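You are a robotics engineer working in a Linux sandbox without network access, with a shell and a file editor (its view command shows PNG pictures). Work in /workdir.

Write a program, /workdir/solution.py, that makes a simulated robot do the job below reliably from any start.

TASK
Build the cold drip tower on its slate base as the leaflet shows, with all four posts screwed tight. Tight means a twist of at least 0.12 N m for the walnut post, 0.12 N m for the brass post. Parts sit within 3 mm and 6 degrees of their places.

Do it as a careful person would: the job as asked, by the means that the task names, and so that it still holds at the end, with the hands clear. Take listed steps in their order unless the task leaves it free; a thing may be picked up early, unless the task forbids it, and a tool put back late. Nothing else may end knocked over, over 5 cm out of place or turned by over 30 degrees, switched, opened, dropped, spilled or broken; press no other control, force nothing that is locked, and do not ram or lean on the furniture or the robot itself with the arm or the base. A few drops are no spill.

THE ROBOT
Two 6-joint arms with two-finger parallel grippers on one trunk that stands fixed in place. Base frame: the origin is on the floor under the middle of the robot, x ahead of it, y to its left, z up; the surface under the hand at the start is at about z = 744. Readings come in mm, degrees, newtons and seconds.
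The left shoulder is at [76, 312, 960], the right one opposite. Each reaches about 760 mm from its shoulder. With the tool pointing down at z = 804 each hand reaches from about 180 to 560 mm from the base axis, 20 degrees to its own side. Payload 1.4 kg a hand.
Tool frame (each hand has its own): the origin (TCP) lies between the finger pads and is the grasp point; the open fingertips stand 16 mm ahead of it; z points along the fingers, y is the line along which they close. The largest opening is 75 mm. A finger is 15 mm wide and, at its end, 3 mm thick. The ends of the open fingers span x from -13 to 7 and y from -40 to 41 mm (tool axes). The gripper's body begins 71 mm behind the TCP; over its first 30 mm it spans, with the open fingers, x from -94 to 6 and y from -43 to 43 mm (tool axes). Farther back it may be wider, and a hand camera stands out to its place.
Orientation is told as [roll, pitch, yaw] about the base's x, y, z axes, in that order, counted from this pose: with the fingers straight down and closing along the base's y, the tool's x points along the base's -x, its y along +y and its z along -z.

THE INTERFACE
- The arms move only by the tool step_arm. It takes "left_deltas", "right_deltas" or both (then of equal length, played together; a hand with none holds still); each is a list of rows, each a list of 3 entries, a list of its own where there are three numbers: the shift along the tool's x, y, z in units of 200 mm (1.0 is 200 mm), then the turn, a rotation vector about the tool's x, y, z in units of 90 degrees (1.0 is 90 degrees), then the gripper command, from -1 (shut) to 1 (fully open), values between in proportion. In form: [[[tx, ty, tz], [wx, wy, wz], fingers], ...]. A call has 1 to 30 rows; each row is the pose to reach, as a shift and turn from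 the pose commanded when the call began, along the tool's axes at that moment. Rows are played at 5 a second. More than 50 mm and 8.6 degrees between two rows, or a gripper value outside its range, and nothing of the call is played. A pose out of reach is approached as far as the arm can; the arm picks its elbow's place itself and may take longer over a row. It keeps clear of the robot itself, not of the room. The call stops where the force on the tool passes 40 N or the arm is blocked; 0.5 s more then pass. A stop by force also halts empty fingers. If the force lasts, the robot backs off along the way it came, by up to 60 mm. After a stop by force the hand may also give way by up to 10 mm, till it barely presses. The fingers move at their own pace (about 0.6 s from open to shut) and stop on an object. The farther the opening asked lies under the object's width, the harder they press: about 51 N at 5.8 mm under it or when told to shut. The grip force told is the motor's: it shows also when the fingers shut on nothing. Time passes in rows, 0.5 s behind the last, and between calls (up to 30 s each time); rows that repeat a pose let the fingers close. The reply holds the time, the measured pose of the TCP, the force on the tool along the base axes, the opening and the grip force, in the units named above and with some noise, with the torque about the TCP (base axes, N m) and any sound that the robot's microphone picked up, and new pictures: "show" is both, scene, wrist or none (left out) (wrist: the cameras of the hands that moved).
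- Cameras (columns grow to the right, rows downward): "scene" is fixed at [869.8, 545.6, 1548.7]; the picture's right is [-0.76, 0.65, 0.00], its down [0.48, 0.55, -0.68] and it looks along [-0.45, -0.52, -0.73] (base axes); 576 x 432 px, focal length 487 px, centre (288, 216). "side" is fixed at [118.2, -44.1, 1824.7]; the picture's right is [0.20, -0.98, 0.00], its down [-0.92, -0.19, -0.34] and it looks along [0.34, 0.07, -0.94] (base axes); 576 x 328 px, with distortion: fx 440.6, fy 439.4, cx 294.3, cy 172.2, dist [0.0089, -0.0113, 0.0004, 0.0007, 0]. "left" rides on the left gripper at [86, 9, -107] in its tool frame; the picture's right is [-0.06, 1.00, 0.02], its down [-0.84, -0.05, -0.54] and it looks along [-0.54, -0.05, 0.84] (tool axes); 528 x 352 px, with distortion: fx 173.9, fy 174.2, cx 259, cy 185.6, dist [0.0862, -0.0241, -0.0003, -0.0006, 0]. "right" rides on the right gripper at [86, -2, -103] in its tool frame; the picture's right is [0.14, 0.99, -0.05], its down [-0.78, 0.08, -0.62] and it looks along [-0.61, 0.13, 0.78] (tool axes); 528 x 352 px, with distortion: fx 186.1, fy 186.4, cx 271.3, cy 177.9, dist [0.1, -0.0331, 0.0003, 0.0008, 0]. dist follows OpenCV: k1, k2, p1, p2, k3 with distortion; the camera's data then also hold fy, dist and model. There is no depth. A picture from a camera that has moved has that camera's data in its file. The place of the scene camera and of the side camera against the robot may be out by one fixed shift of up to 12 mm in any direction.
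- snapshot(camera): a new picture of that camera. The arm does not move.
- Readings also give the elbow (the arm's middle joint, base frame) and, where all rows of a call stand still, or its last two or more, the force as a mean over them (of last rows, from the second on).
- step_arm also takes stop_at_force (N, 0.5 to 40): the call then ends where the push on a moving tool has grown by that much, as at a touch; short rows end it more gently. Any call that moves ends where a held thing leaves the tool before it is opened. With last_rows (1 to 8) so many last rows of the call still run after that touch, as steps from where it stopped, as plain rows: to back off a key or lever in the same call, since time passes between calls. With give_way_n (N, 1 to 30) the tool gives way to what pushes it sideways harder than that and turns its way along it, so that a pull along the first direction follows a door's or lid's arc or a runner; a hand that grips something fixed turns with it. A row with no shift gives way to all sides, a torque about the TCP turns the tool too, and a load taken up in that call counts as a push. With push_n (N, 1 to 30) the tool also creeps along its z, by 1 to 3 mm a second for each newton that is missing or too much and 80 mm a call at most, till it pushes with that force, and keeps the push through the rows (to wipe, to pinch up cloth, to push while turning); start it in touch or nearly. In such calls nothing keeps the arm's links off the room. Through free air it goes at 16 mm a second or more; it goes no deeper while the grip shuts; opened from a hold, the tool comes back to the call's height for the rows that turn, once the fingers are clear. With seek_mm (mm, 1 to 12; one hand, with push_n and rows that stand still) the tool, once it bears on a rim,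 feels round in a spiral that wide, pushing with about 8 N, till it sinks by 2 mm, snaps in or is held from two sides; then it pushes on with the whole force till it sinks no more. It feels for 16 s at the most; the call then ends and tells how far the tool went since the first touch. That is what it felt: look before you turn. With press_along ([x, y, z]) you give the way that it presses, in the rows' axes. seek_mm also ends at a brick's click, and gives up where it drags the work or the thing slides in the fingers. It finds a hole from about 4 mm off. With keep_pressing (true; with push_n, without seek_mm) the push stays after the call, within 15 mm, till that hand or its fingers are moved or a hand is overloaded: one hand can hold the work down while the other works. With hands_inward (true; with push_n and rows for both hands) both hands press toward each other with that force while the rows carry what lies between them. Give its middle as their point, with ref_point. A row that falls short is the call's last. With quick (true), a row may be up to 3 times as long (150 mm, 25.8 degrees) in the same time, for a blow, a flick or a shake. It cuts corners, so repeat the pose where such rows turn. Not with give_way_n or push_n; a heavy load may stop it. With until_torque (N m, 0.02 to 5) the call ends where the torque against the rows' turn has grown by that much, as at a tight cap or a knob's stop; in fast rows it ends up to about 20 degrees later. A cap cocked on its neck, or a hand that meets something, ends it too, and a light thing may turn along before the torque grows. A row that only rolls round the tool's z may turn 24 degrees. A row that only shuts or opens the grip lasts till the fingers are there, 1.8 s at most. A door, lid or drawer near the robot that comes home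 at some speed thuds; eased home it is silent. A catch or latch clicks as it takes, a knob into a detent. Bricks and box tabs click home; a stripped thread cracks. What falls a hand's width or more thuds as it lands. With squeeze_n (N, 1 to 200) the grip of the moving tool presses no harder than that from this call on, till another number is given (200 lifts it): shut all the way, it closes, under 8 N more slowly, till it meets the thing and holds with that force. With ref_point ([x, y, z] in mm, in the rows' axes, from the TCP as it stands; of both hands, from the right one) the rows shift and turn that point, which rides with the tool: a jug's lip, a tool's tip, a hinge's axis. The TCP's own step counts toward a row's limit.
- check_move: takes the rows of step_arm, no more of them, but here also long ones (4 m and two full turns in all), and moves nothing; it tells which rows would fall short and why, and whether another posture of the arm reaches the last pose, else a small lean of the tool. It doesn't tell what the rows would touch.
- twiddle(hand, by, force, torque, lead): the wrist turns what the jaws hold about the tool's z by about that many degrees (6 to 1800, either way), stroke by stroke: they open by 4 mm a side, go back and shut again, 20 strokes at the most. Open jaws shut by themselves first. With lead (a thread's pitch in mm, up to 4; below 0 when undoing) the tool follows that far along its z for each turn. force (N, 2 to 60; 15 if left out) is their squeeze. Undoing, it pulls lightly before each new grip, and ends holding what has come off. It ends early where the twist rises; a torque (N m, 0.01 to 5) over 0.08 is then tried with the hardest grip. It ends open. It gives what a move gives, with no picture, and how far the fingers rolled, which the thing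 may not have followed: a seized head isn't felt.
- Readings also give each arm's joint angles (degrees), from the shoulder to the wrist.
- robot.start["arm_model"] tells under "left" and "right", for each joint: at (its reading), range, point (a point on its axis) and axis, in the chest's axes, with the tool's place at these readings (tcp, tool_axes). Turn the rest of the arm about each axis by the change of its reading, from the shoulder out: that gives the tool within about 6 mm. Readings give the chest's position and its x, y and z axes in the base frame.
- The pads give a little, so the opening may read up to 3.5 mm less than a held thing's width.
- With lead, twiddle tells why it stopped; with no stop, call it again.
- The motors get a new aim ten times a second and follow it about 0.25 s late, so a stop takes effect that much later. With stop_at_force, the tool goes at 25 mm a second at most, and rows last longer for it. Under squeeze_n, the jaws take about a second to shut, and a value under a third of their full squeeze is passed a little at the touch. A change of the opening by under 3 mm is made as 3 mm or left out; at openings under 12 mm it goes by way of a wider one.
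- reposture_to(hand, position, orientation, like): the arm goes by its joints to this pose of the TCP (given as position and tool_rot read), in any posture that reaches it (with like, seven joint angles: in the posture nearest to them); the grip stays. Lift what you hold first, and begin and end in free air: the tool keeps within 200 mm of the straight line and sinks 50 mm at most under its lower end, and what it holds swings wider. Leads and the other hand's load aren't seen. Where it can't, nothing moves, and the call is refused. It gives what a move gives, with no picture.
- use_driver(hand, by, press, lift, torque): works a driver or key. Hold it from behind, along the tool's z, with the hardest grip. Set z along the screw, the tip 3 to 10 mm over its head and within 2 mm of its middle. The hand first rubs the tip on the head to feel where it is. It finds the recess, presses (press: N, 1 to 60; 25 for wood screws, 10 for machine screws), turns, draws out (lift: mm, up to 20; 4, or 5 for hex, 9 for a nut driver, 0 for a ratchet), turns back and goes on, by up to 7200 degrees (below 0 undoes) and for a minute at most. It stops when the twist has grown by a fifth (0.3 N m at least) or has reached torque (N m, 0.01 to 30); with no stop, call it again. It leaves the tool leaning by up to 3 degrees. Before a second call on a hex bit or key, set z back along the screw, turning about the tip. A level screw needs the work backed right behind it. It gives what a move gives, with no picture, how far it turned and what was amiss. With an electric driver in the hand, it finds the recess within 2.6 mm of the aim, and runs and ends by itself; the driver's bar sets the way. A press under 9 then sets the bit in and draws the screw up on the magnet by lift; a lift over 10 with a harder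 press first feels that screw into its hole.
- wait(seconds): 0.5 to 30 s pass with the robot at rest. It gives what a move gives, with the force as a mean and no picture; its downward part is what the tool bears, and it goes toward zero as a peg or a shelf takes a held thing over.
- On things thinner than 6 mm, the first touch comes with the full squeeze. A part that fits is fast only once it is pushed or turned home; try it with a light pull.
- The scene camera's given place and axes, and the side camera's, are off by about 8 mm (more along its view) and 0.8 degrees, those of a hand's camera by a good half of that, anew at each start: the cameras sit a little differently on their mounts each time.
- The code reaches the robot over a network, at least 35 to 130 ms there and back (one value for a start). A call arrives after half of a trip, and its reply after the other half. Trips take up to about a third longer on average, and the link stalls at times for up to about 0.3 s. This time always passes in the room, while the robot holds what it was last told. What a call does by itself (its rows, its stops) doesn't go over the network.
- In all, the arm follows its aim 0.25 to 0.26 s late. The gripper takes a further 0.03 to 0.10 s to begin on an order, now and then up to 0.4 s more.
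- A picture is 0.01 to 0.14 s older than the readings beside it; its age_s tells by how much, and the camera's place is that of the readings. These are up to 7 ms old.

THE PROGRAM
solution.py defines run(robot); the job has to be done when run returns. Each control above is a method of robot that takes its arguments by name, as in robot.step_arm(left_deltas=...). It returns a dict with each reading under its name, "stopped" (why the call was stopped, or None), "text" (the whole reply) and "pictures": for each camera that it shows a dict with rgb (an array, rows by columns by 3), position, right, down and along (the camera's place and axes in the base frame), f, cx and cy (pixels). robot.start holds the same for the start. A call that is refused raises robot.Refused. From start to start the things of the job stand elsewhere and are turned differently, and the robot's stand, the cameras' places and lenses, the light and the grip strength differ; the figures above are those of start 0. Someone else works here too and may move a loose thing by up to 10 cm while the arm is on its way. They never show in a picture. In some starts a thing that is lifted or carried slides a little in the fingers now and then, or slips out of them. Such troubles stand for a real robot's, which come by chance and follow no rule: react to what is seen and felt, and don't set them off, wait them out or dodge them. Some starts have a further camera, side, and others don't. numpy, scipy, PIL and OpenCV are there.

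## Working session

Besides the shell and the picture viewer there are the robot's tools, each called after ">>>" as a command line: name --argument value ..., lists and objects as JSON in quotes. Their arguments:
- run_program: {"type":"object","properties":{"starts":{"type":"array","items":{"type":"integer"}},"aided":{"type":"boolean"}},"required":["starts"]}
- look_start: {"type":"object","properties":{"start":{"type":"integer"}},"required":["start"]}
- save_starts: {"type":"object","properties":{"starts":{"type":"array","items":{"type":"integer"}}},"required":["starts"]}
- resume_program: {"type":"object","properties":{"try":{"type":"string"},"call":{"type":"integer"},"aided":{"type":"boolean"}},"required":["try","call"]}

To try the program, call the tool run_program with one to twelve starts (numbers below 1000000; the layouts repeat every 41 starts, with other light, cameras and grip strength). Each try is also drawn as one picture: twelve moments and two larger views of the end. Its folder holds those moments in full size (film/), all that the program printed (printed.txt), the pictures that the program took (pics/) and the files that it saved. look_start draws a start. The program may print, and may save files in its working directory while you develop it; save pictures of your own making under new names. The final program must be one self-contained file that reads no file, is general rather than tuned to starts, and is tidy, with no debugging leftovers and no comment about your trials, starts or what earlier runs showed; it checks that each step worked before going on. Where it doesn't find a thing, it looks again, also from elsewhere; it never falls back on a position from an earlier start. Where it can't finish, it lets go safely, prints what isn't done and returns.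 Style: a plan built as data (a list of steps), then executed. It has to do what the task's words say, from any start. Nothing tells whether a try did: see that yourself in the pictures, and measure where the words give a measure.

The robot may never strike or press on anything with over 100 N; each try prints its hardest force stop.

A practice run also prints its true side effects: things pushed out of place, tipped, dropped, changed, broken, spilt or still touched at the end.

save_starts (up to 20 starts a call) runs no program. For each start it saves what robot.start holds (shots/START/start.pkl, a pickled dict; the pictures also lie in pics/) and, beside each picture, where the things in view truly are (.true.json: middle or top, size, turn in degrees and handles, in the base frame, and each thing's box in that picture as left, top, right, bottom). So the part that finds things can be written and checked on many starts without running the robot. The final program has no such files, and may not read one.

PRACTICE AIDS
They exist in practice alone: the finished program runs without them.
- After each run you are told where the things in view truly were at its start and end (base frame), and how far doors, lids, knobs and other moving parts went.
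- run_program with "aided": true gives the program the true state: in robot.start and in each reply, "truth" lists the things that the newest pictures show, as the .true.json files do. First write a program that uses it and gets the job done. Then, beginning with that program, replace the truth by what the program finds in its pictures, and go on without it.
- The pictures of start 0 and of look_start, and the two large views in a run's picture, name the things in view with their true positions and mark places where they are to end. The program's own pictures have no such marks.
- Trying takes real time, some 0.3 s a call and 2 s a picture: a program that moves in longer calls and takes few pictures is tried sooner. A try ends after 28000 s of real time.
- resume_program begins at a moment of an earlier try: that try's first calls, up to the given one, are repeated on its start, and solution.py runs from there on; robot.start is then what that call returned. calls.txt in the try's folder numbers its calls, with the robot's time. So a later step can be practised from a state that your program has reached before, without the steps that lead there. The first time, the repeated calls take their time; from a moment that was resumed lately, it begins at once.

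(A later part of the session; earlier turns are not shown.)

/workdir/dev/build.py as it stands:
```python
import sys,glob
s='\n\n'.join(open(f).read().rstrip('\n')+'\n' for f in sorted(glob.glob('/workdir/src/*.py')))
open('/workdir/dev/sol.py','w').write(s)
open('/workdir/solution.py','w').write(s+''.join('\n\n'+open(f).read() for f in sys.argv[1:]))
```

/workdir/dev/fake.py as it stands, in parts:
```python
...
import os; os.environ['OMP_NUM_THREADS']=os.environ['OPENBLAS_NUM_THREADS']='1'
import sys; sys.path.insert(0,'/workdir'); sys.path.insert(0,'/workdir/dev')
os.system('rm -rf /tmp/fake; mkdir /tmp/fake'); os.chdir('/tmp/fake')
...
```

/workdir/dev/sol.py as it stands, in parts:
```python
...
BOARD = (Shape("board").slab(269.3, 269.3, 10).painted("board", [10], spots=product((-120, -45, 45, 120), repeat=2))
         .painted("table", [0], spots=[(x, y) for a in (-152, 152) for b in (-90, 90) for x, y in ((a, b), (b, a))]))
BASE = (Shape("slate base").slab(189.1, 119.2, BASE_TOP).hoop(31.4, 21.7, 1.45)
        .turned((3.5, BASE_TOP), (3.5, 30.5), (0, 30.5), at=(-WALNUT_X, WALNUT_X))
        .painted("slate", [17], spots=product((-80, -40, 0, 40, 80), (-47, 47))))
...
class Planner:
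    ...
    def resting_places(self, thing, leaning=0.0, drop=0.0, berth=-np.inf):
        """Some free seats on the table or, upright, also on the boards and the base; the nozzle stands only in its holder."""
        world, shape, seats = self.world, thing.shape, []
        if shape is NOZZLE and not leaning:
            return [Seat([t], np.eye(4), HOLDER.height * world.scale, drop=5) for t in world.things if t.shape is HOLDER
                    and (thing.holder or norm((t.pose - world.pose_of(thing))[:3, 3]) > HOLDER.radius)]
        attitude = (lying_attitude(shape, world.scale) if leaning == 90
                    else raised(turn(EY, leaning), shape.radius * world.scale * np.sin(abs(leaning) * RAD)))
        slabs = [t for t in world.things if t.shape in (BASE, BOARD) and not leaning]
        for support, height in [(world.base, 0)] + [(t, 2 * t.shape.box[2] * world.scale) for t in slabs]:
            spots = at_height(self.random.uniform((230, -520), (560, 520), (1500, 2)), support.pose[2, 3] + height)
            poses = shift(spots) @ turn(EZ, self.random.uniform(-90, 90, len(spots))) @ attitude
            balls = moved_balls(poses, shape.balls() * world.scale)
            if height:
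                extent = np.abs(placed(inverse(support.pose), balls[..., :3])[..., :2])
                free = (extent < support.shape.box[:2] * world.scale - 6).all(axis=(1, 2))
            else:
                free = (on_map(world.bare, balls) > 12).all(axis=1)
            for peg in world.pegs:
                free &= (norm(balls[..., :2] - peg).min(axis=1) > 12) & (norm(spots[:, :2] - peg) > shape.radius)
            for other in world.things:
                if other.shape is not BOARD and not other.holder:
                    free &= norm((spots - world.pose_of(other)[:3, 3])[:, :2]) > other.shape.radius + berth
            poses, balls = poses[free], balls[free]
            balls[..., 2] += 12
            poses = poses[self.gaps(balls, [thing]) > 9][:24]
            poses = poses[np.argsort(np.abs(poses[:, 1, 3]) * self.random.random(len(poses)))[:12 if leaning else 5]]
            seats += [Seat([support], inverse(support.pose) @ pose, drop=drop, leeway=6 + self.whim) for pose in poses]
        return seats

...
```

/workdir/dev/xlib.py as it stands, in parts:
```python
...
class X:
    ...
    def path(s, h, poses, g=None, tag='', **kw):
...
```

View /workdir/tmp/v.png

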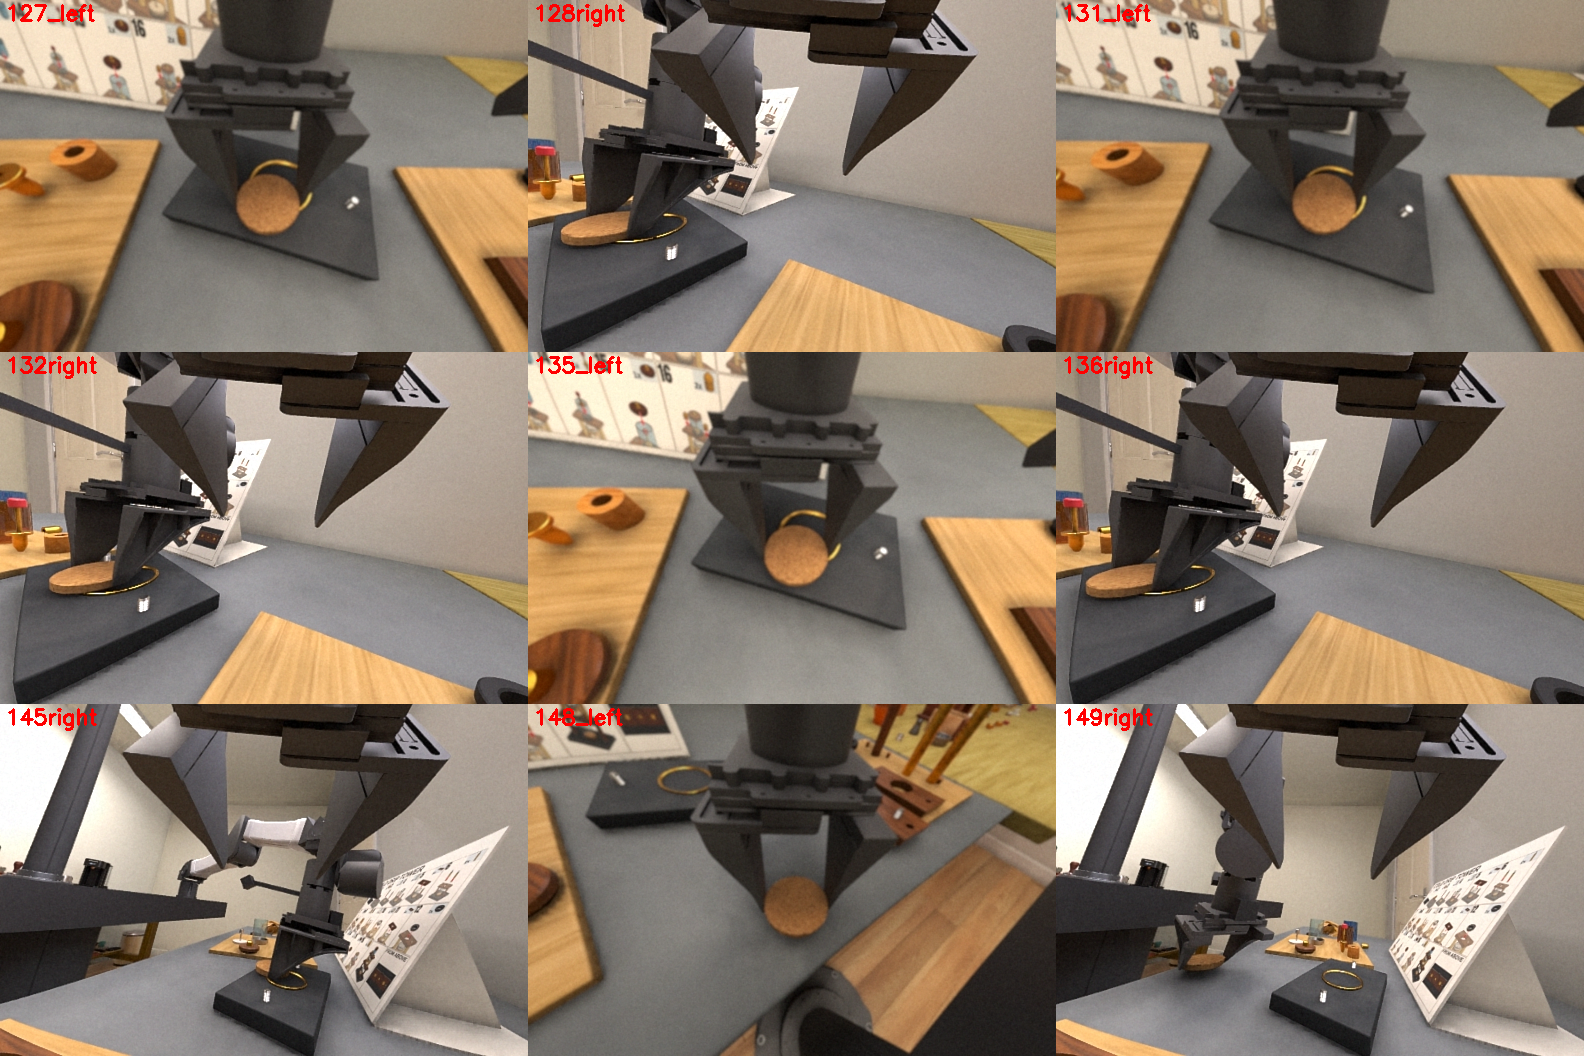

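```bash
cd /workdir; grep -n -A95 "STEP cork coaster" runs/027_start318/say.txt | cut -d- -f2- | grep -vE "follow|grip " | cut -c1-170 | sed -n 1,80p
```

```text
30:[82 79s] STEP cork coaster
[84 113s]  travel l 1 [259. 473. 851.] [ 1.1  0.7  0.9  0.5  0.3 -0.1]
[85 113s]  obs l cork_coaster=0.87 | board=0.74 white_filter=0.75 drip_spreader=0.79 seat_ring=0.88 glass_server=0.82 upd [-1.1  1.6  0.3 -0.  -0.2  0. ] s 0.972
[89 121s]  travel l 1 [262. 398. 818.] [ 0.9  1.9 -0.3  0.  -0.2  0.1]
[90 121s]  obs l cork_coaster=0.93 | board=0.69 drip_spreader=0.75 seat_ring=0.88 glass_server=0.68 upd [ 0.4 -0.6 -0.1  0.  -0.  -0. ] s 0.972
[94 127s]  settle l [0.2 0.5 0.4 0.1 0.  0. ] miss [ 0.    0.23  0.2   0.02  0.02 -0.01]
[95 127s]  obs l cork_coaster=0.89 | board=0.70 drip_spreader=0.83 seat_ring=0.96 glass_server=0.82 upd [ 0.1 -0.3  0.1  0.2 -0.   0.2] s 0.972
[99 134s]  settle l [ 1.2 -0.3 -0.2  0.3 -0.2 -0.1] miss [ 0.    0.23  0.2   0.02  0.02 -0.01]
[104 139s]  obs l cork_coaster=0.76 | board=0.71 drip_spreader=0.77 seat_ring=0.67 glass_server=0.71 upd [-1.3  0.2  0.4 -0.4 -1.1 -0. ] s 0.972
[106 145s]  travel r 1 [343.  38. 829.] [-1.1  1.6  3.2  0.3 -0.1  0.2]
[107 145s]  obs r slate_base=0.55 | board=0.95 board=0.73 upd [-1.7 -2.8 -0.  -0.   0.1  0.5] s 0.973
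[109 152s]  travel l 2 [476.  28. 790.] [-2.3 -2.  -0.2  0.3 -0.1  0.1]
[111 152s]  obs lr cork_coaster=0.67 slate_base=0.70 | board=0.93 board=0.71 upd [-0.9 -0.2 -0.3  0.2 -0.6  0. ] s 0.973
[113 158s]  settle l [-0.4  1.2 -3.7  0.4  0.5 -0. ] miss [ 0.03  0.82 -0.36  0.4   0.09  0.07]
[115 158s]  obs lr cork_coaster=0.67 slate_base=0.82 | board=0.93 board=0.80 upd [-0.1 -0.   0.2 -0.  -0.  -0. ] s 0.973
[117 162s]  settle l [-0.4  0.9  2.  -0.1 -0.4  0.2] miss [ 0.03  0.7  -0.23  0.28  0.11  0.04]
[119 162s]  obs lr cork_coaster=0.70 slate_base=0.80 | board=0.94 board=0.77 upd [ 0.1 -0.  -0.3  0.1 -0.   0. ] s 0.973
[119 162s]   MISFIT cork_coaster held [ 0.2  0.8 14. ] askew 0.7 entry 3.4
[121 168s]  lower l 1.5 0 [-0.4 -1.1  2.3 -0.3 -0.3  0.1] 55.3
[123 168s]  obs lr cork_coaster=0.78 slate_base=0.81 | board=0.94 board=0.78 upd [ 0.6  0.5  0.   0.4 -1.1  0.1] s 0.974
[123 168s]   MISFIT cork_coaster held [-0.5  0.1  0.9] askew 1.2 entry 3.4
[129 173s]  obs lr cork_coaster=0.68 | slate_base=0.80 board=0.94 board=0.78 upd [-1.6 -0.1  2.2  0.7  0.6 -0. ] s 0.974
[129 173s]   MISFIT cork_coaster free [-0.2 -1.6  2.6] askew 0.9 entry 3.4
[129 173s] EXAMINE cork_coaster
[131 180s]  travel l 2 [518.  85. 829.] [ 0.1  1.7 -1.8  0.4  0.1  0.3]
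[133 183s]  travel r 2 [461. -20. 826.] [-1.1 -0.4 -0.1 -0.2 -0.3 -0.2]
[135 183s]  obs lr cork_coaster=0.83 slate_base=0.79 | board=0.57 board=0.75 upd [ 0.9  0.2 -2.4  0.2 -0.7 -0. ] s 0.973
[135 183s]   MISFIT cork_coaster free [-0.2 -0.7  0.2] askew 0.8 entry 3.4
[135 183s] DONE cork coaster 104 s
[135 183s] STEP first walnut post
[137 190s]  travel l 1 [261. 457. 999.] [ 1.2 -3.  -0.6  0.2 -0.1  0.4]
[141 195s]  travel r 1 [ 520. -354.  849.] [-1.7  0.1  0.3  0.1  0.  -0.4]
[142 195s]  obs r walnut_post=0.87 | board=0.92 long_deck=1.00 walnut_post=0.90 short_deck=0.98 seat_ring=0.87 upd [-0.3  0.1 -0.1 -0.1  0.   0. ] s 0.973
[146 201s]  travel r 2 [ 441. -320.  871.] [ 2.6 -1.  -0.9  0.4 -0.1  0. ]
[147 201s]  obs r walnut_post=0.90 | board=0.94 brass_post=0.89 brass_post=0.86 walnut_post=0.88 seat_ring=0.96 upd [ 0.2  0.4 -0.2  0.  -0.  -0. ] s 0.973
[151 208s]  settle r [-0.2  0.6 -0.6 -0.   0.   0.1] miss [ 0.02  0.25  0.26 -0.05  0.   -0.02]
[152 208s]  obs r walnut_post=0.88 | board=0.92 brass_post=0.84 brass_post=0.73 walnut_post=0.91 seat_ring=0.88 upd [-0.3 -0.1 -0.1  0.   0.   0. ] s 0.973
[156 214s]  settle r [-0.6 -0.7 -0.4 -0.   0.  -0.1] miss [ 0.02  0.25  0.26 -0.05  0.   -0.02]
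[161 219s]  obs r walnut_post=0.95 | board=0.90 brass_post=0.79 walnut_post=0.86 seat_ring=0.96 upd [ 0.7  0.3 -0.4 -0.1  0.9  0.1] s 0.973
[163 223s]  travel l 1 [372. 163. 886.] [ 0.8 -1.2 -0.4 -0.4  0.2 -0.2]
[164 223s]  obs l slate_base=0.76 | board=0.91 board=0.83 cork_coaster=0.88 upd [ 0.4 -0.5 -0.   0.  -0.  -0.2] s 0.973
[166 228s]  travel r 1 [493.  97. 863.] [-0.5 -1.9  0.4 -0.3  0.   0.3]
[168 228s]  obs rl walnut_post=0.91 slate_base=0.76 | board=0.82 drip_nozzle=0.72 walnut_cover=0.81 cork_coaster=0.91 wooden_holder=0.93 upd [-0.1 -0.1 -0.5 -0.1 -1.1  0.
[170 233s]  settle r [-0.4 -2.  -7.9 -0.6  0.6 -0.1] miss [-0.03  0.76  0.35 -0.09 -0.02 -0.04]
[172 233s]  obs rl walnut_post=0.91 slate_base=0.69 | board=0.81 drip_nozzle=0.72 walnut_cover=0.83 cork_coaster=0.89 wooden_holder=0.92 upd [-0.1 -0.1  0.1  0.1 -0.3 -0.
[174 238s]  settle r [-0.4 -1.7  0.6 -0.   0.  -0.3] miss [-0.04  0.64  0.48 -0.15 -0.04 -0.01]
[176 238s]  obs rl walnut_post=0.90 slate_base=0.64 | board=0.83 drip_nozzle=0.72 walnut_cover=0.86 cork_coaster=0.90 wooden_holder=0.92 upd [ 0.  -0.1 -0.   0.  -0.  -0.
[176 238s]   MISFIT walnut_post held [-0.9 -1.2 19. ] askew 0.1 entry 10.7
[180 248s]  feel r 7 1.0 [-0.7  0.5  3.8 -0.3 -0.  -0.2] 18.5
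[182 248s]  obs rl walnut_post=0.86 slate_base=0.57 | board=0.81 drip_nozzle=0.74 walnut_cover=0.81 cork_coaster=0.89 wooden_holder=0.94 upd [-0.4 -0.1  0.3  0.  -0.3 -0.
[182 248s]   MISFIT walnut_post held [ 1.4 -1.5  8.1] askew 0.3 entry 10.7
[184 253s]  settle r [-0.9 -1.1  0.1 -0.3  0.2  0. ] miss [-0.03  0.61  0.46 -0.03 -0.05 -0.03]
[186 253s]  obs rl walnut_post=0.89 slate_base=0.54 | board=0.84 drip_nozzle=0.72 walnut_cover=0.84 cork_coaster=0.88 wooden_holder=0.92 upd [-0.1 -0.   0.   0.  -0.2 -0.
[186 253s]   MISFIT walnut_post held [-0.7 -1.7 18.4] askew 0.2 entry 10.7
[190 263s]  feel r 7 1.8 [-0.8  0.9  7.5  0.2 -0.5 -0. ] 18.5
[192 263s]  obs rl walnut_post=0.87 slate_base=0.50 | board=0.84 drip_nozzle=0.74 walnut_cover=0.84 cork_coaster=0.87 wooden_holder=0.92 upd [ 0.1  0.1 -0.1 -0.1  0.1  0.
[192 263s] FAILED the slate base is not seen where it should be in carry_out>bring>put>enter>look>expect
[198 274s]  travel r 1 [ 262. -462. 1003.] [ 1.8 -1.8  3.4 -0.3 -0.6  0.4]
[200 278s]  travel l 1 [ 259.  462. 1000.] [-1.1  1.9 -0.4  0.3 -0.3 -0.2]
[202 283s]  travel l 1 [456.  72. 905.] [-0.2  0.9  2.   0.4  0.  -0.1]
[205 287s]  travel l 1 [415.  43. 911.] [ 1.1  0.  -0.9 -0.3  0.3  0.2]
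[208 290s]  travel l 1 [448.  32. 910.] [-0.8 -0.9 -0.9  0.1 -0.1 -0.2]
[211 293s]  travel l 1 [440. 141. 911.] [ 0.4 -1.1 -0.5  0.5  0.2 -0.5]
[214 297s]  travel l 1 [262. 460. 999.] [ 2.1  0.2 -0.7  0.  -0.1 -0.4]
[214 297s] SEEK ['slate base'] [477.98  35.35 732.71] -> []
[216 302s]  travel l 1 [441. 272. 867.] [ 0.1 -0.7  2.5 -0.1  0.1  0.3]
[217 302s]  obs l slate_base=0.71 | board=0.95 board=0.82 cork_coaster=0.83 upd [ 0.7  2.9 -0.   0.   0.   0.3] s 0.975
[219 308s]  travel r 1 [491. 102. 868.] [-1.1  0.9  4.8  0.3 -0.  -0.1]
[221 308s]  obs rl walnut_post=0.97 slate_base=0.52 | board=0.84 drip_nozzle=0.76 walnut_cover=0.83 cork_coaster=0.87 wooden_holder=0.86 upd [-0.  -0.  -0.4  0.   0.5 -0.
[223 313s]  settle r [-1.   0.6  2.4 -0.  -0.1 -0.1] miss [ 0.05  0.37  0.47  0.12 -0.15  0.07]
[225 313s]  obs rl walnut_post=0.95 slate_base=0.55 | board=0.84 drip_nozzle=0.76 walnut_cover=0.83 cork_coaster=0.87 wooden_holder=0.90 upd [ 0.1 -0.  -0.1  0.  -0.  -0.
[227 319s]  settle r [ 1.5  0.9  5.   0.3 -0.4  0.1] miss [ 0.04  0.31  0.35  0.2  -0.13  0.05]
[229 322s]  travel l 2 [342.  84. 854.] [ 0.1 -2.7  0.9  0.   0.1 -0.3]
[231 322s]  obs rl walnut_post=0.89 slate_base=0.45 | board=0.86 drip_nozzle=0.73 walnut_cover=0.75 cork_coaster=0.84 wooden_holder=0.87 upd [ 0.3 -0.  -0.1 -0.1 -0.5  0.
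[231 322s] FAILED the slate base is not seen where it should be in carry_out>bring>put>enter>look>expect
[235 331s]  travel r 1 [ 263. -459. 1003.] [ 2.9  0.8  2.9 -0.1 -0.5  0.4]
[237 336s]  travel l 1 [ 259.  460. 1001.] [-1.4 -0.4  0.7  0.4 -0.2 -0.3]
[239 340s]  travel l 1 [424.  24. 903.] [-4.4 -1.4  0.2  0.1  0.2  0.1]
[242 344s]  travel l 1 [536. 107. 906.] [ 1.2  1.7  0.3  0.1 -0.3  0. ]
```

```bash
cd /workdir; cat dev/lim.py; echo "LIMIT = 1" > tmp/lim1.py; python3 dev/build.py dev/dlib.py dev/evt.py tmp/lim1.py; tail -3 solution.py
```

```text
LIMIT=5


LIMIT = 1
```

>>> run_program --starts '[564]' --aided true

```text
start 564: the program ran to its end; ended at 217 s after 158 calls; force stops 0; side effects: none; picture: runs/033_start564/film.png
truly, at the start (base frame, mm): slate tower base middle [481.0, 35.0, 747.0], turned -103.0 degrees; cork coaster middle [263.0, 397.0, 746.0], turned 107.0 degrees; glass server middle [346.0, 366.0, 776.0], turned -164.0 degrees; long deck middle [347.0, -182.0, 753.0], turned 3.0 degrees; short deck middle [350.0, -258.0, 748.0], turned 5.0 degrees; black seat ring middle [311.0, 443.0, 740.0], turned 51.0 degrees; brass finial middle [474.0, 456.0, 744.0], turned 167.0 degrees; black seat ring middle [517.0, -283.0, 750.0], turned 16.0 degrees; brass finial middle [528.0, 401.0, 741.0], turned -95.0 degrees; amber grounds glass middle [459.0, 318.0, 774.0], turned -127.0 degrees; white filter middle [314.0, 257.0, 762.0], turned -84.0 degrees; drip spreader middle [368.0, 293.0, 749.0], turned 74.0 degrees; blue water glass middle [470.0, 387.0, 781.0], turned 40.0 degrees; drip nozzle middle [460.0, 247.0, 780.0], turned -85.0 degrees; walnut cover middle [369.0, 184.0, 754.0], turned -149.0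 degrees; walnut post middle [503.0, -371.0, 794.0], turned 46.0 degrees
truly, at the end (base frame, mm): slate tower base middle [481.0, 35.0, 747.0], turned -103.0 degrees; cork coaster middle [482.0, 34.0, 756.0], turned 57.0 degrees; glass server middle [346.0, 366.0, 776.0], turned -164.0 degrees; long deck middle [347.0, -182.0, 753.0], turned 3.0 degrees; short deck middle [350.0, -258.0, 748.0], turned 5.0 degrees; black seat ring middle [311.0, 443.0, 740.0], turned 51.0 degrees; brass finial middle [474.0, 456.0, 744.0], turned 167.0 degrees; black seat ring middle [517.0, -283.0, 750.0], turned 16.0 degrees; brass finial middle [528.0, 401.0, 741.0], turned -95.0 degrees; amber grounds glass middle [459.0, 318.0, 774.0], turned -127.0 degrees; white filter middle [314.0, 257.0, 762.0], turned -84.0 degrees; drip spreader middle [368.0, 293.0, 749.0], turned 74.0 degrees; blue water glass middle [470.0, 387.0, 781.0], turned 40.0 degrees; drip nozzle middle [460.0, 247.0, 780.0], turned -85.0 degrees; walnut cover middle [369.0, 184.0, 754.0], turned -149.0 degrees; walnut post middle [503.0, -371.0, 794.0], turned 46.0 degrees
```

```bash
cd /workdir; grep -A95 "STEP cork coaster" runs/033_start564/say.txt | grep -vE "follow|grip " | cut -c1-150 | sed -n 1,80p; sed -n 83,126p runs/032_start564/calls.txt | awk '$4!="check_move"{printf "%s:%s:%s ",$1,$2,substr($4,1,4)}'
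```

```text
[82 82s] STEP cork coaster
[84 115s]  travel l 1 [253. 475. 838.] [ 0.7  0.5  1.1  0.2  0.1 -0.4]
[85 115s]  obs l cork_coaster=0.63 | board=0.65 white_filter=0.67 drip_spreader=0.41 seat_ring=0.79 glass_server=0.77 upd [-0.6 -0.3  0.4 -0.1 -0.1  0
[87 120s]  travel l 1 [316. 388. 846.] [ 0.5 -0.9  0.4 -0.1 -0.1  0. ]
[88 120s]  obs l cork_coaster=0.97 | board=0.80 white_filter=1.00 drip_spreader=0.51 seat_ring=0.83 glass_server=0.56 upd [ 0.4  0.6  0.2 -0.1 -0.  -0
[92 126s]  travel l 2 [260. 399. 817.] [ 1.1  0.8  1.6  0.3 -0.1  0.1]
[93 126s]  obs l cork_coaster=0.98 | board=0.85 drip_spreader=0.60 seat_ring=0.84 glass_server=0.58 upd [ 0.5 -0.  -0.  -0.1  0.  -0.1] s 0.976
[97 133s]  settle l [ 0.9 -0.3  0.4  0.1 -0.1 -0.3] miss [-0.04  0.21  0.21 -0.02  0.    0.03]
[98 133s]  obs l cork_coaster=0.92 | board=0.80 drip_spreader=0.59 seat_ring=0.73 glass_server=0.64 upd [ 0.2  0.1 -0.1 -0.2  0.  -0.2] s 0.975
[102 139s]  settle l [ 0.6 -1.1  0.1  0.1 -0.1 -0.3] miss [-0.04  0.21  0.21 -0.02  0.    0.03]
[107 145s]  obs l cork_coaster=0.90 | board=0.86 drip_spreader=0.57 seat_ring=0.66 glass_server=0.60 upd [ 1.1 -0.3 -0.9 -0.2  6.   0.1] s 0.976
[109 151s]  travel r 2 [ 522. -105.  828.] [ 2.2 -0.6  2.3 -0.1 -0.5 -0.1]
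[110 151s]  obs r slate_base=0.86 | board=1.00 board=0.71 upd [-1.6  0.7  0.2  0.2  0.1  0.3] s 0.976
[112 157s]  travel l 2 [477.  34. 786.] [-0.1 -0.6 -0.8 -0.2  0.   0.1]
[114 157s]  obs lr cork_coaster=0.79 slate_base=0.87 | board=0.92 board=0.73 upd [ 1.9  0.3 -3.3  0.6  1.6 -0.1] s 0.978
[116 162s]  settle l [ 0.1  0.6 -1.   0.   0.   0.2] miss [ 0.01  0.23  0.33 -0.12  0.   -0.05]
[118 162s]  obs lr cork_coaster=0.76 slate_base=0.87 | board=0.89 board=0.69 upd [-0.1  0.1 -0.   0.5  2.7 -0.2] s 0.978
[120 166s]  settle l [-1.3 -0.8 -0.3 -0.   0.2 -0.1] miss [-0.01  0.23  0.35 -0.11 -0.02 -0.05]
[122 166s]  obs lr cork_coaster=0.74 slate_base=0.89 | board=0.90 board=0.68 upd [-0.2 -0.   0.2  0.5  2.1 -0.3] s 0.978
[122 166s]   MISFIT cork_coaster held [-0.7  0.3 11. ] askew 2.3 entry 3.4
[124 172s]  lower l 1.5 0 [ 0.4 -0.3  8.7 -0.5 -0.1 -0.1] 55.4
[126 172s]  obs lr cork_coaster=0.79 slate_base=0.87 | board=0.87 board=0.67 upd [-0.   0.1 -0.   0.3  1.8 -0.2] s 0.978
[126 172s]   MISFIT cork_coaster held [ 0.3 -0.6  7.4] askew 2.2 entry 3.4
[128 177s]  settle l [-0.9 -0.6 -0.3  0.   0.1 -0.1] miss [-0.03  0.23  0.35 -0.09 -0.03 -0.06]
[130 177s]  obs lr cork_coaster=0.74 slate_base=0.88 | board=0.89 board=0.72 upd [-0.  -0.1  0.   0.4  2.2 -0.4] s 0.978
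[130 177s]   MISFIT cork_coaster held [-1.1 -0.4 11. ] askew 2.4 entry 3.4
[132 184s]  lower l 1.5 0 [-0.6  0.1  8.9  0.1  0.2 -0.3] 55.4
[134 184s]  obs lr cork_coaster=0.84 slate_base=0.88 | board=0.87 board=0.70 upd [ 0.7 -0.3  3.9 -0.6 -7.8 -0.1] s 0.978
[134 184s]   MISFIT cork_coaster held [-0.6  1.   3.3] askew 7.6 entry 3.4
[136 189s]  settle l [-1.2 -1.6 -1.   0.   0.1 -0.2] miss [-0.06  0.27  0.31 -0.06 -0.03 -0.07]
[138 193s]  travel r 2 [321. -69. 906.] [-0.1 -0.1  1.3  0.1 -0.1 -0.3]
[140 193s]  obs lr cork_coaster=0.90 slate_base=0.86 | board=0.92 board=0.74 upd [-0.4  0.2 -0.1 -0.2  0.2  0. ] s 0.978
[142 193s]  obs lr cork_coaster=0.90 slate_base=0.85 | board=0.92 board=0.74 upd [-0.   0.1 -0.1  0.   0.   0. ] s 0.978
[142 193s]   MISFIT cork_coaster held [-0.8 -1.8 10.6] askew 0.3 entry 3.4
[144 199s]  lower l 1.5 0 [ 0.2 -0.4  3.9 -0.3  0.   0.1] 55.4
[146 199s]  obs lr cork_coaster=0.85 slate_base=0.86 | board=0.88 board=0.73 upd [-0.2 -0.2  0.7 -0.3 -0.2  0. ] s 0.978
[146 199s]   MISFIT cork_coaster held [ 0.7 -0.8  1.9] askew 0.1 entry 3.4
[152 204s]  obs lr cork_coaster=0.75 | slate_base=0.84 board=0.97 board=0.76 upd [ 1.  -0.9 -1.2 -0.5 -0.7  0. ] s 0.978
[152 204s]   MISFIT cork_coaster free [ 1.1  0.7 -0.3] askew 0.9 entry 3.4
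[152 204s] DONE cork coaster 123 s
[154 210s]  travel l 1 [ 262.  460. 1001.] [ 1.9  0.2  0.7  0.3 -0.2 -0.2]
[158 217s]  travel r 1 [ 260. -459. 1001.] [ 0.4  0.8  1.  -0.2 -0.3  0.4]
[158 217s] END real 190 cpu 47
84:115.6:step 85:115.7:snap 87:120.1:step 88:120.3:snap 90:122.3:step 92:125.6:step 93:125.8:snap 95:128.0:step 97:132.3:step 98:132.4:snap 100:134.5:step 102:138.7:step 104:143.0:step 106:146.0:step 108:149.0:step 109:149.2:snap 111:154.2:step 112:154.4:snap 114:161.0:step 115:161.2:snap 116:161.3:snap 118:166.6:step 119:166.7:snap 120:166.8:snap 122:171.6:step 123:171.8:snap 124:172.0:snap 126:176.3:step 
```

```bash
cd /workdir; python3 - <<'E'
import glob,os,cv2,numpy as np
d='runs/032_start564'
C=[l.split() for l in open(d+'/calls.txt')]
S=[int(c[0]) for c in C if c[-1]=='snapshot']
P=sorted([f for f in glob.glob(d+'/pics/*.png') if not os.path.basename(f).startswith('000_')],key=lambda f:int(os.path.basename(f).split('_')[0]))
ims=[]
for n,f in zip(S,P):
    if n in (98,109,112,115,116,119,120,123,124):
        im=cv2.imread(f)[::-1,::-1].copy(); cv2.putText(im,str(n)+f[-9:-4],(5,20),0,.7,(0,0,255),2); ims.append(im)
ims=(ims+[ims[0]*0]*9)[:9]
cv2.imwrite('tmp/v.png',np.vstack([np.hstack(ims[k:k+3]) for k in (0,3,6)]))
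E
```

```text
(no output)
```

View /workdir/tmp/v.png

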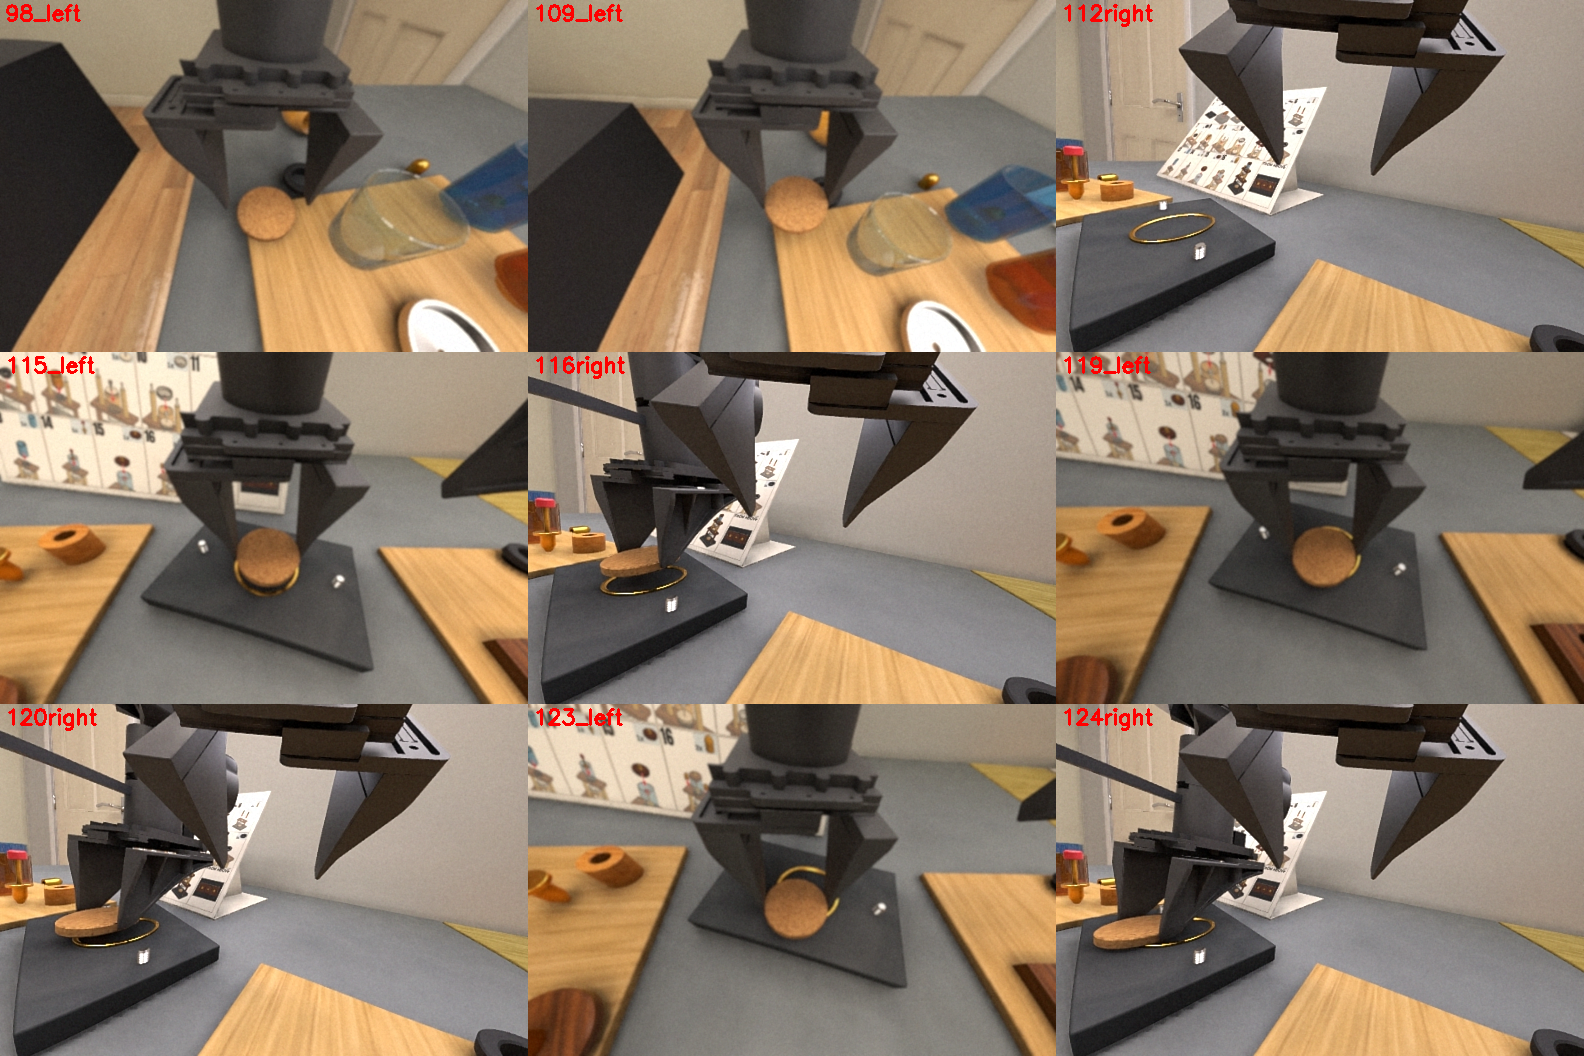

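```bash
cd /workdir; python3 - <<'E'
import glob,re,numpy as np
out=[]
for d in sorted(glob.glob('runs/02[5-9]*')+glob.glob('runs/03[03]*')):
    t=open(d+'/say.txt').read()
    if 'DONE cork coaster' not in t: continue
    t=t[t.index('STEP cork coaster'):t.index('DONE cork coaster')]
    t=t[t.rindex(' grip '):]; t=t[:t.rindex('held')]
    U=np.array([np.array(x.split(),float) for x in re.findall(r'obs \w+ cork_coaster.*?upd \[(.*?)\]',t)])
    out.append(f"{d[-3:]}:{U[:,4].cumsum()[np.abs(U[:,4].cumsum()).argmax()]:.0f}/{t.count(' lower ')}")
print(' '.join(out))
E
cd runs/033_start564; python3 - <<'E'
import cv2,numpy as np
def c(f):
    im=cv2.imread(f); hsv=cv2.cvtColor(im,cv2.COLOR_BGR2HSV); return im
A=[c(f'o{n:04d}l.jpg')[440:800,600:1000] for n in (107,114,130,140)]
B=[c(f'o{n:04d}r.jpg') for n in (114,130)]
B=[cv2.resize(b,(800,533)) for b in B]
cv2.imwrite('/workdir/tmp/v.png',np.vstack([np.hstack(A),np.hstack(B)]))
E
```

```text
209:1/1 214:-2/1 215:-2/2 219:-1/1 225:-2/1 228:-1/1 235:-4/2 242:-2/1 243:-2/1 244:-2/1 250:-6/3 255:-2/1 256:-2/1 260:-1/1 266:-3/1 269:-2/1 276:-2/1 283:-2/1 284:-1/2 285:-5/2 287:1/1 289:-2/1 299:-2/1 306:-2/1 309:-2/2 317:-1/1 318:-3/1 322:-2/1 324:-2/1 328:-2/2 331:-6/2 333:-1/1 339:-1/1 345:-1/1 347:-1/3 352:4/1 359:-3/1 361:0/1 368:-2/1 330:-4/1 334:-1/2 335:-1/1 336:-2/1 341:-1/2 343:-2/1 356:-4/1 360:-2/2 363:-2/1 386:-2/1 411:-3/1 414:9/1 419:-6/1 423:-2/1 424:8/1 428:3/2 437:-2/1 440:0/1 448:-1/2 464:-3/1 564:16/3
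```

View /workdir/tmp/v.png

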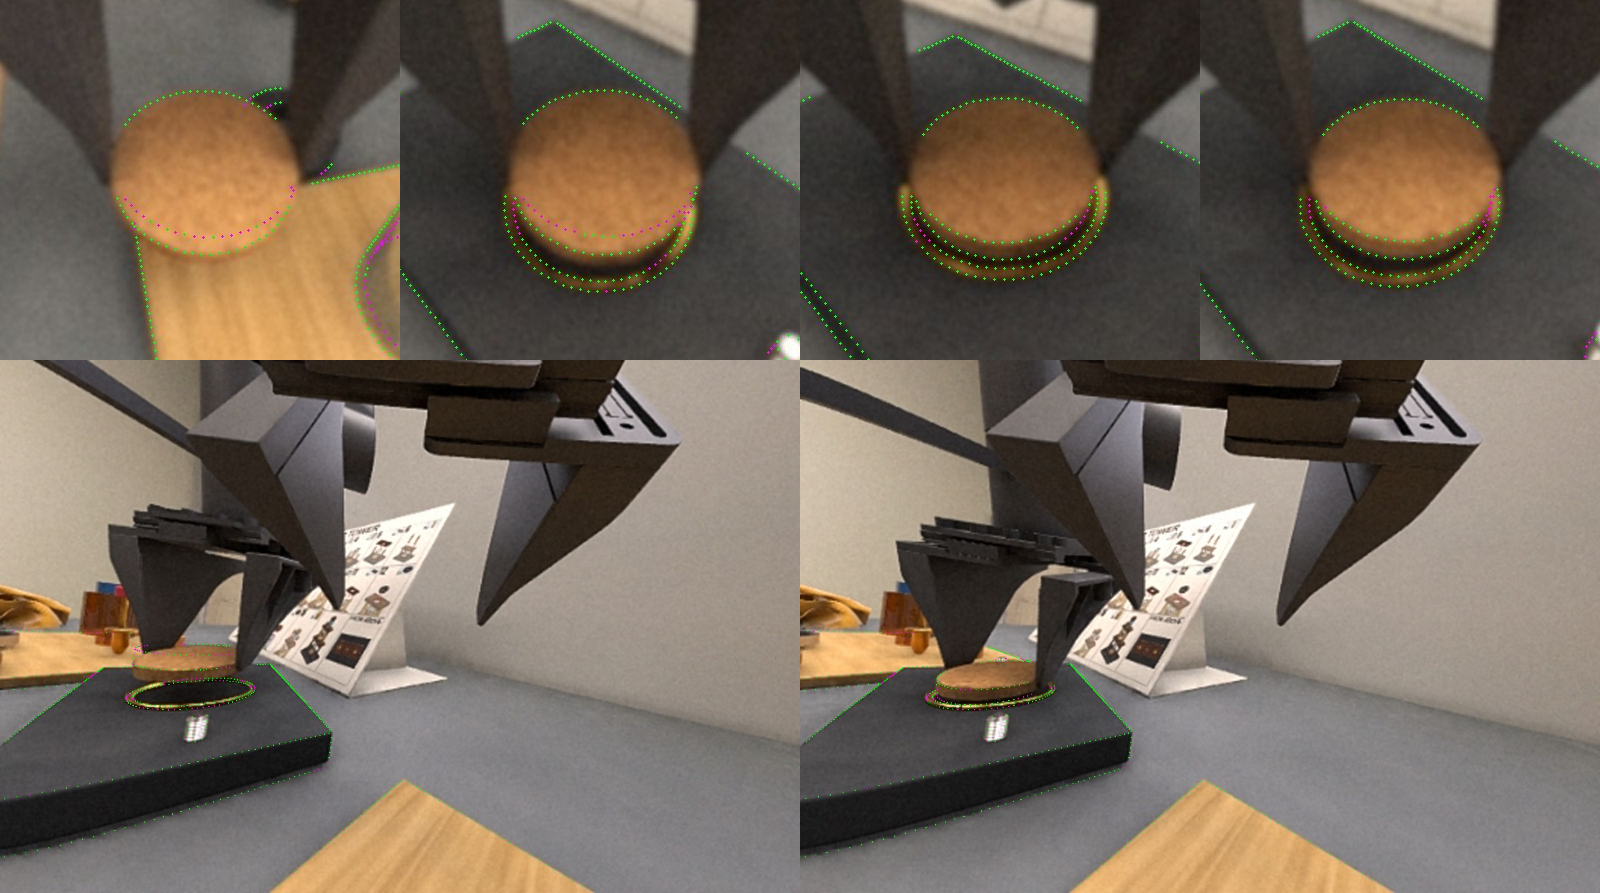

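```bash
cd /workdir; python3 - <<'E'
import sys; sys.path.insert(0,'/workdir/dev'); from sub import *
sub('f','''        slabs = [t for t in world.things if t.shape in (BASE, BOARD) and not leaning]
''','''        kinds = (BASE, BOARD) if any(t.parent is world.base for t in world.things) else (BOARD,)
        slabs = [t for t in world.things if t.shape in kinds and not leaning]
''')
sub('f','''        """Some free seats on the table or, upright, also on the boards and the base; the nozzle stands only in its holder."""
''','''        """Some free seats on the table or, upright, also on the boards and, once its hoop is filled, on the base.

        The nozzle stands only in its holder.
        """
''')
E
python3 dev/build.py dev/dlib.py dev/evt.py; cd dev; timeout 550 python3 fake.py | tail -5; grep -E "FAIL|CRASH|STOP|END r|RESCUE|GAUGE" /tmp/fake/say.txt | cut -c1-200; grep -c DONE /tmp/fake/say.txt
```

```text
STOPPED glass server the glass server is not seen where it should be
[414 451s] FAILED the glass server is not seen where it should be in carry_out>bring>gauge
[443 501s] FAILED the glass server is not seen where it should be in carry_out>bring>gauge
[472 551s] FAILED the glass server is not seen where it should be in carry_out>bring>gauge
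[501 600s] FAILED the glass server is not seen where it should be in carry_out>bring>gauge
[528 643s] FAILED the glass server is not seen where it should be in carry_out>bring>gauge
[555 689s] FAILED the glass server is not seen where it should be in carry_out>bring>gauge
[584 733s] FAILED the glass server is not seen where it should be in carry_out>bring>gauge
[663 838s] FAILED the glass server is not seen where it should be in carry_out>bring>gauge
[692 885s] FAILED the glass server is not seen where it should be in carry_out>bring>gauge
[769 982s] FAILED the glass server is not seen where it should be in carry_out>bring>gauge
[848 1086s] FAILED the glass server is not seen where it should be in carry_out>bring>gauge
[877 1134s] FAILED the glass server is not seen where it should be in carry_out>bring>gauge
[956 1235s] FAILED the glass server is not seen where it should be in carry_out>bring>gauge
[1035 1338s] STOPPED the glass server is not seen where it should be
[1035 1338s] END real 69 cpu 69
3
```

```bash
cd /workdir/dev; grep -n "track" fake.py | cut -c1-200; tail -5 fake.py | cut -c1-200
```

```text
26:S.survey=fsurvey; S.track=lambda w,v,th,*a:dict.fromkeys(th,.9); S.overlay=lambda *a:0; S.LAST['S']=__import__('collections').defaultdict(list); S.LIMIT=99; S.checkpoint=lambda *a:0
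        if t is w2.base: w.base=n
S.survey=fsurvey; S.track=lambda w,v,th,*a:dict.fromkeys(th,.9); S.overlay=lambda *a:0; S.LAST['S']=__import__('collections').defaultdict(list); S.LIMIT=99; S.checkpoint=lambda *a:0
f=Fake(); hook(Builder,'take',before=lambda b,g:setattr(f,'width',g.grip.width*b.world.scale))
Builder.is_seated=lambda b,t,s,p=0,k=1:b.misfit(t,s)[0]<3
S.run(f)
```

```bash
cd /workdir/dev; sed -i 's/^S.run(f)/Watcher.gauge=lambda *a:0\nS.run(f)/' fake.py; timeout 550 python3 fake.py | tail -5; grep -E "FAIL|CRASH|STOP|END r|RESCUE|GAUGE" /tmp/fake/say.txt | cut -c1-200; grep -c DONE /tmp/fake/say.txt
```

```text
[1414 1587s] END real 124 cpu 124
18
```

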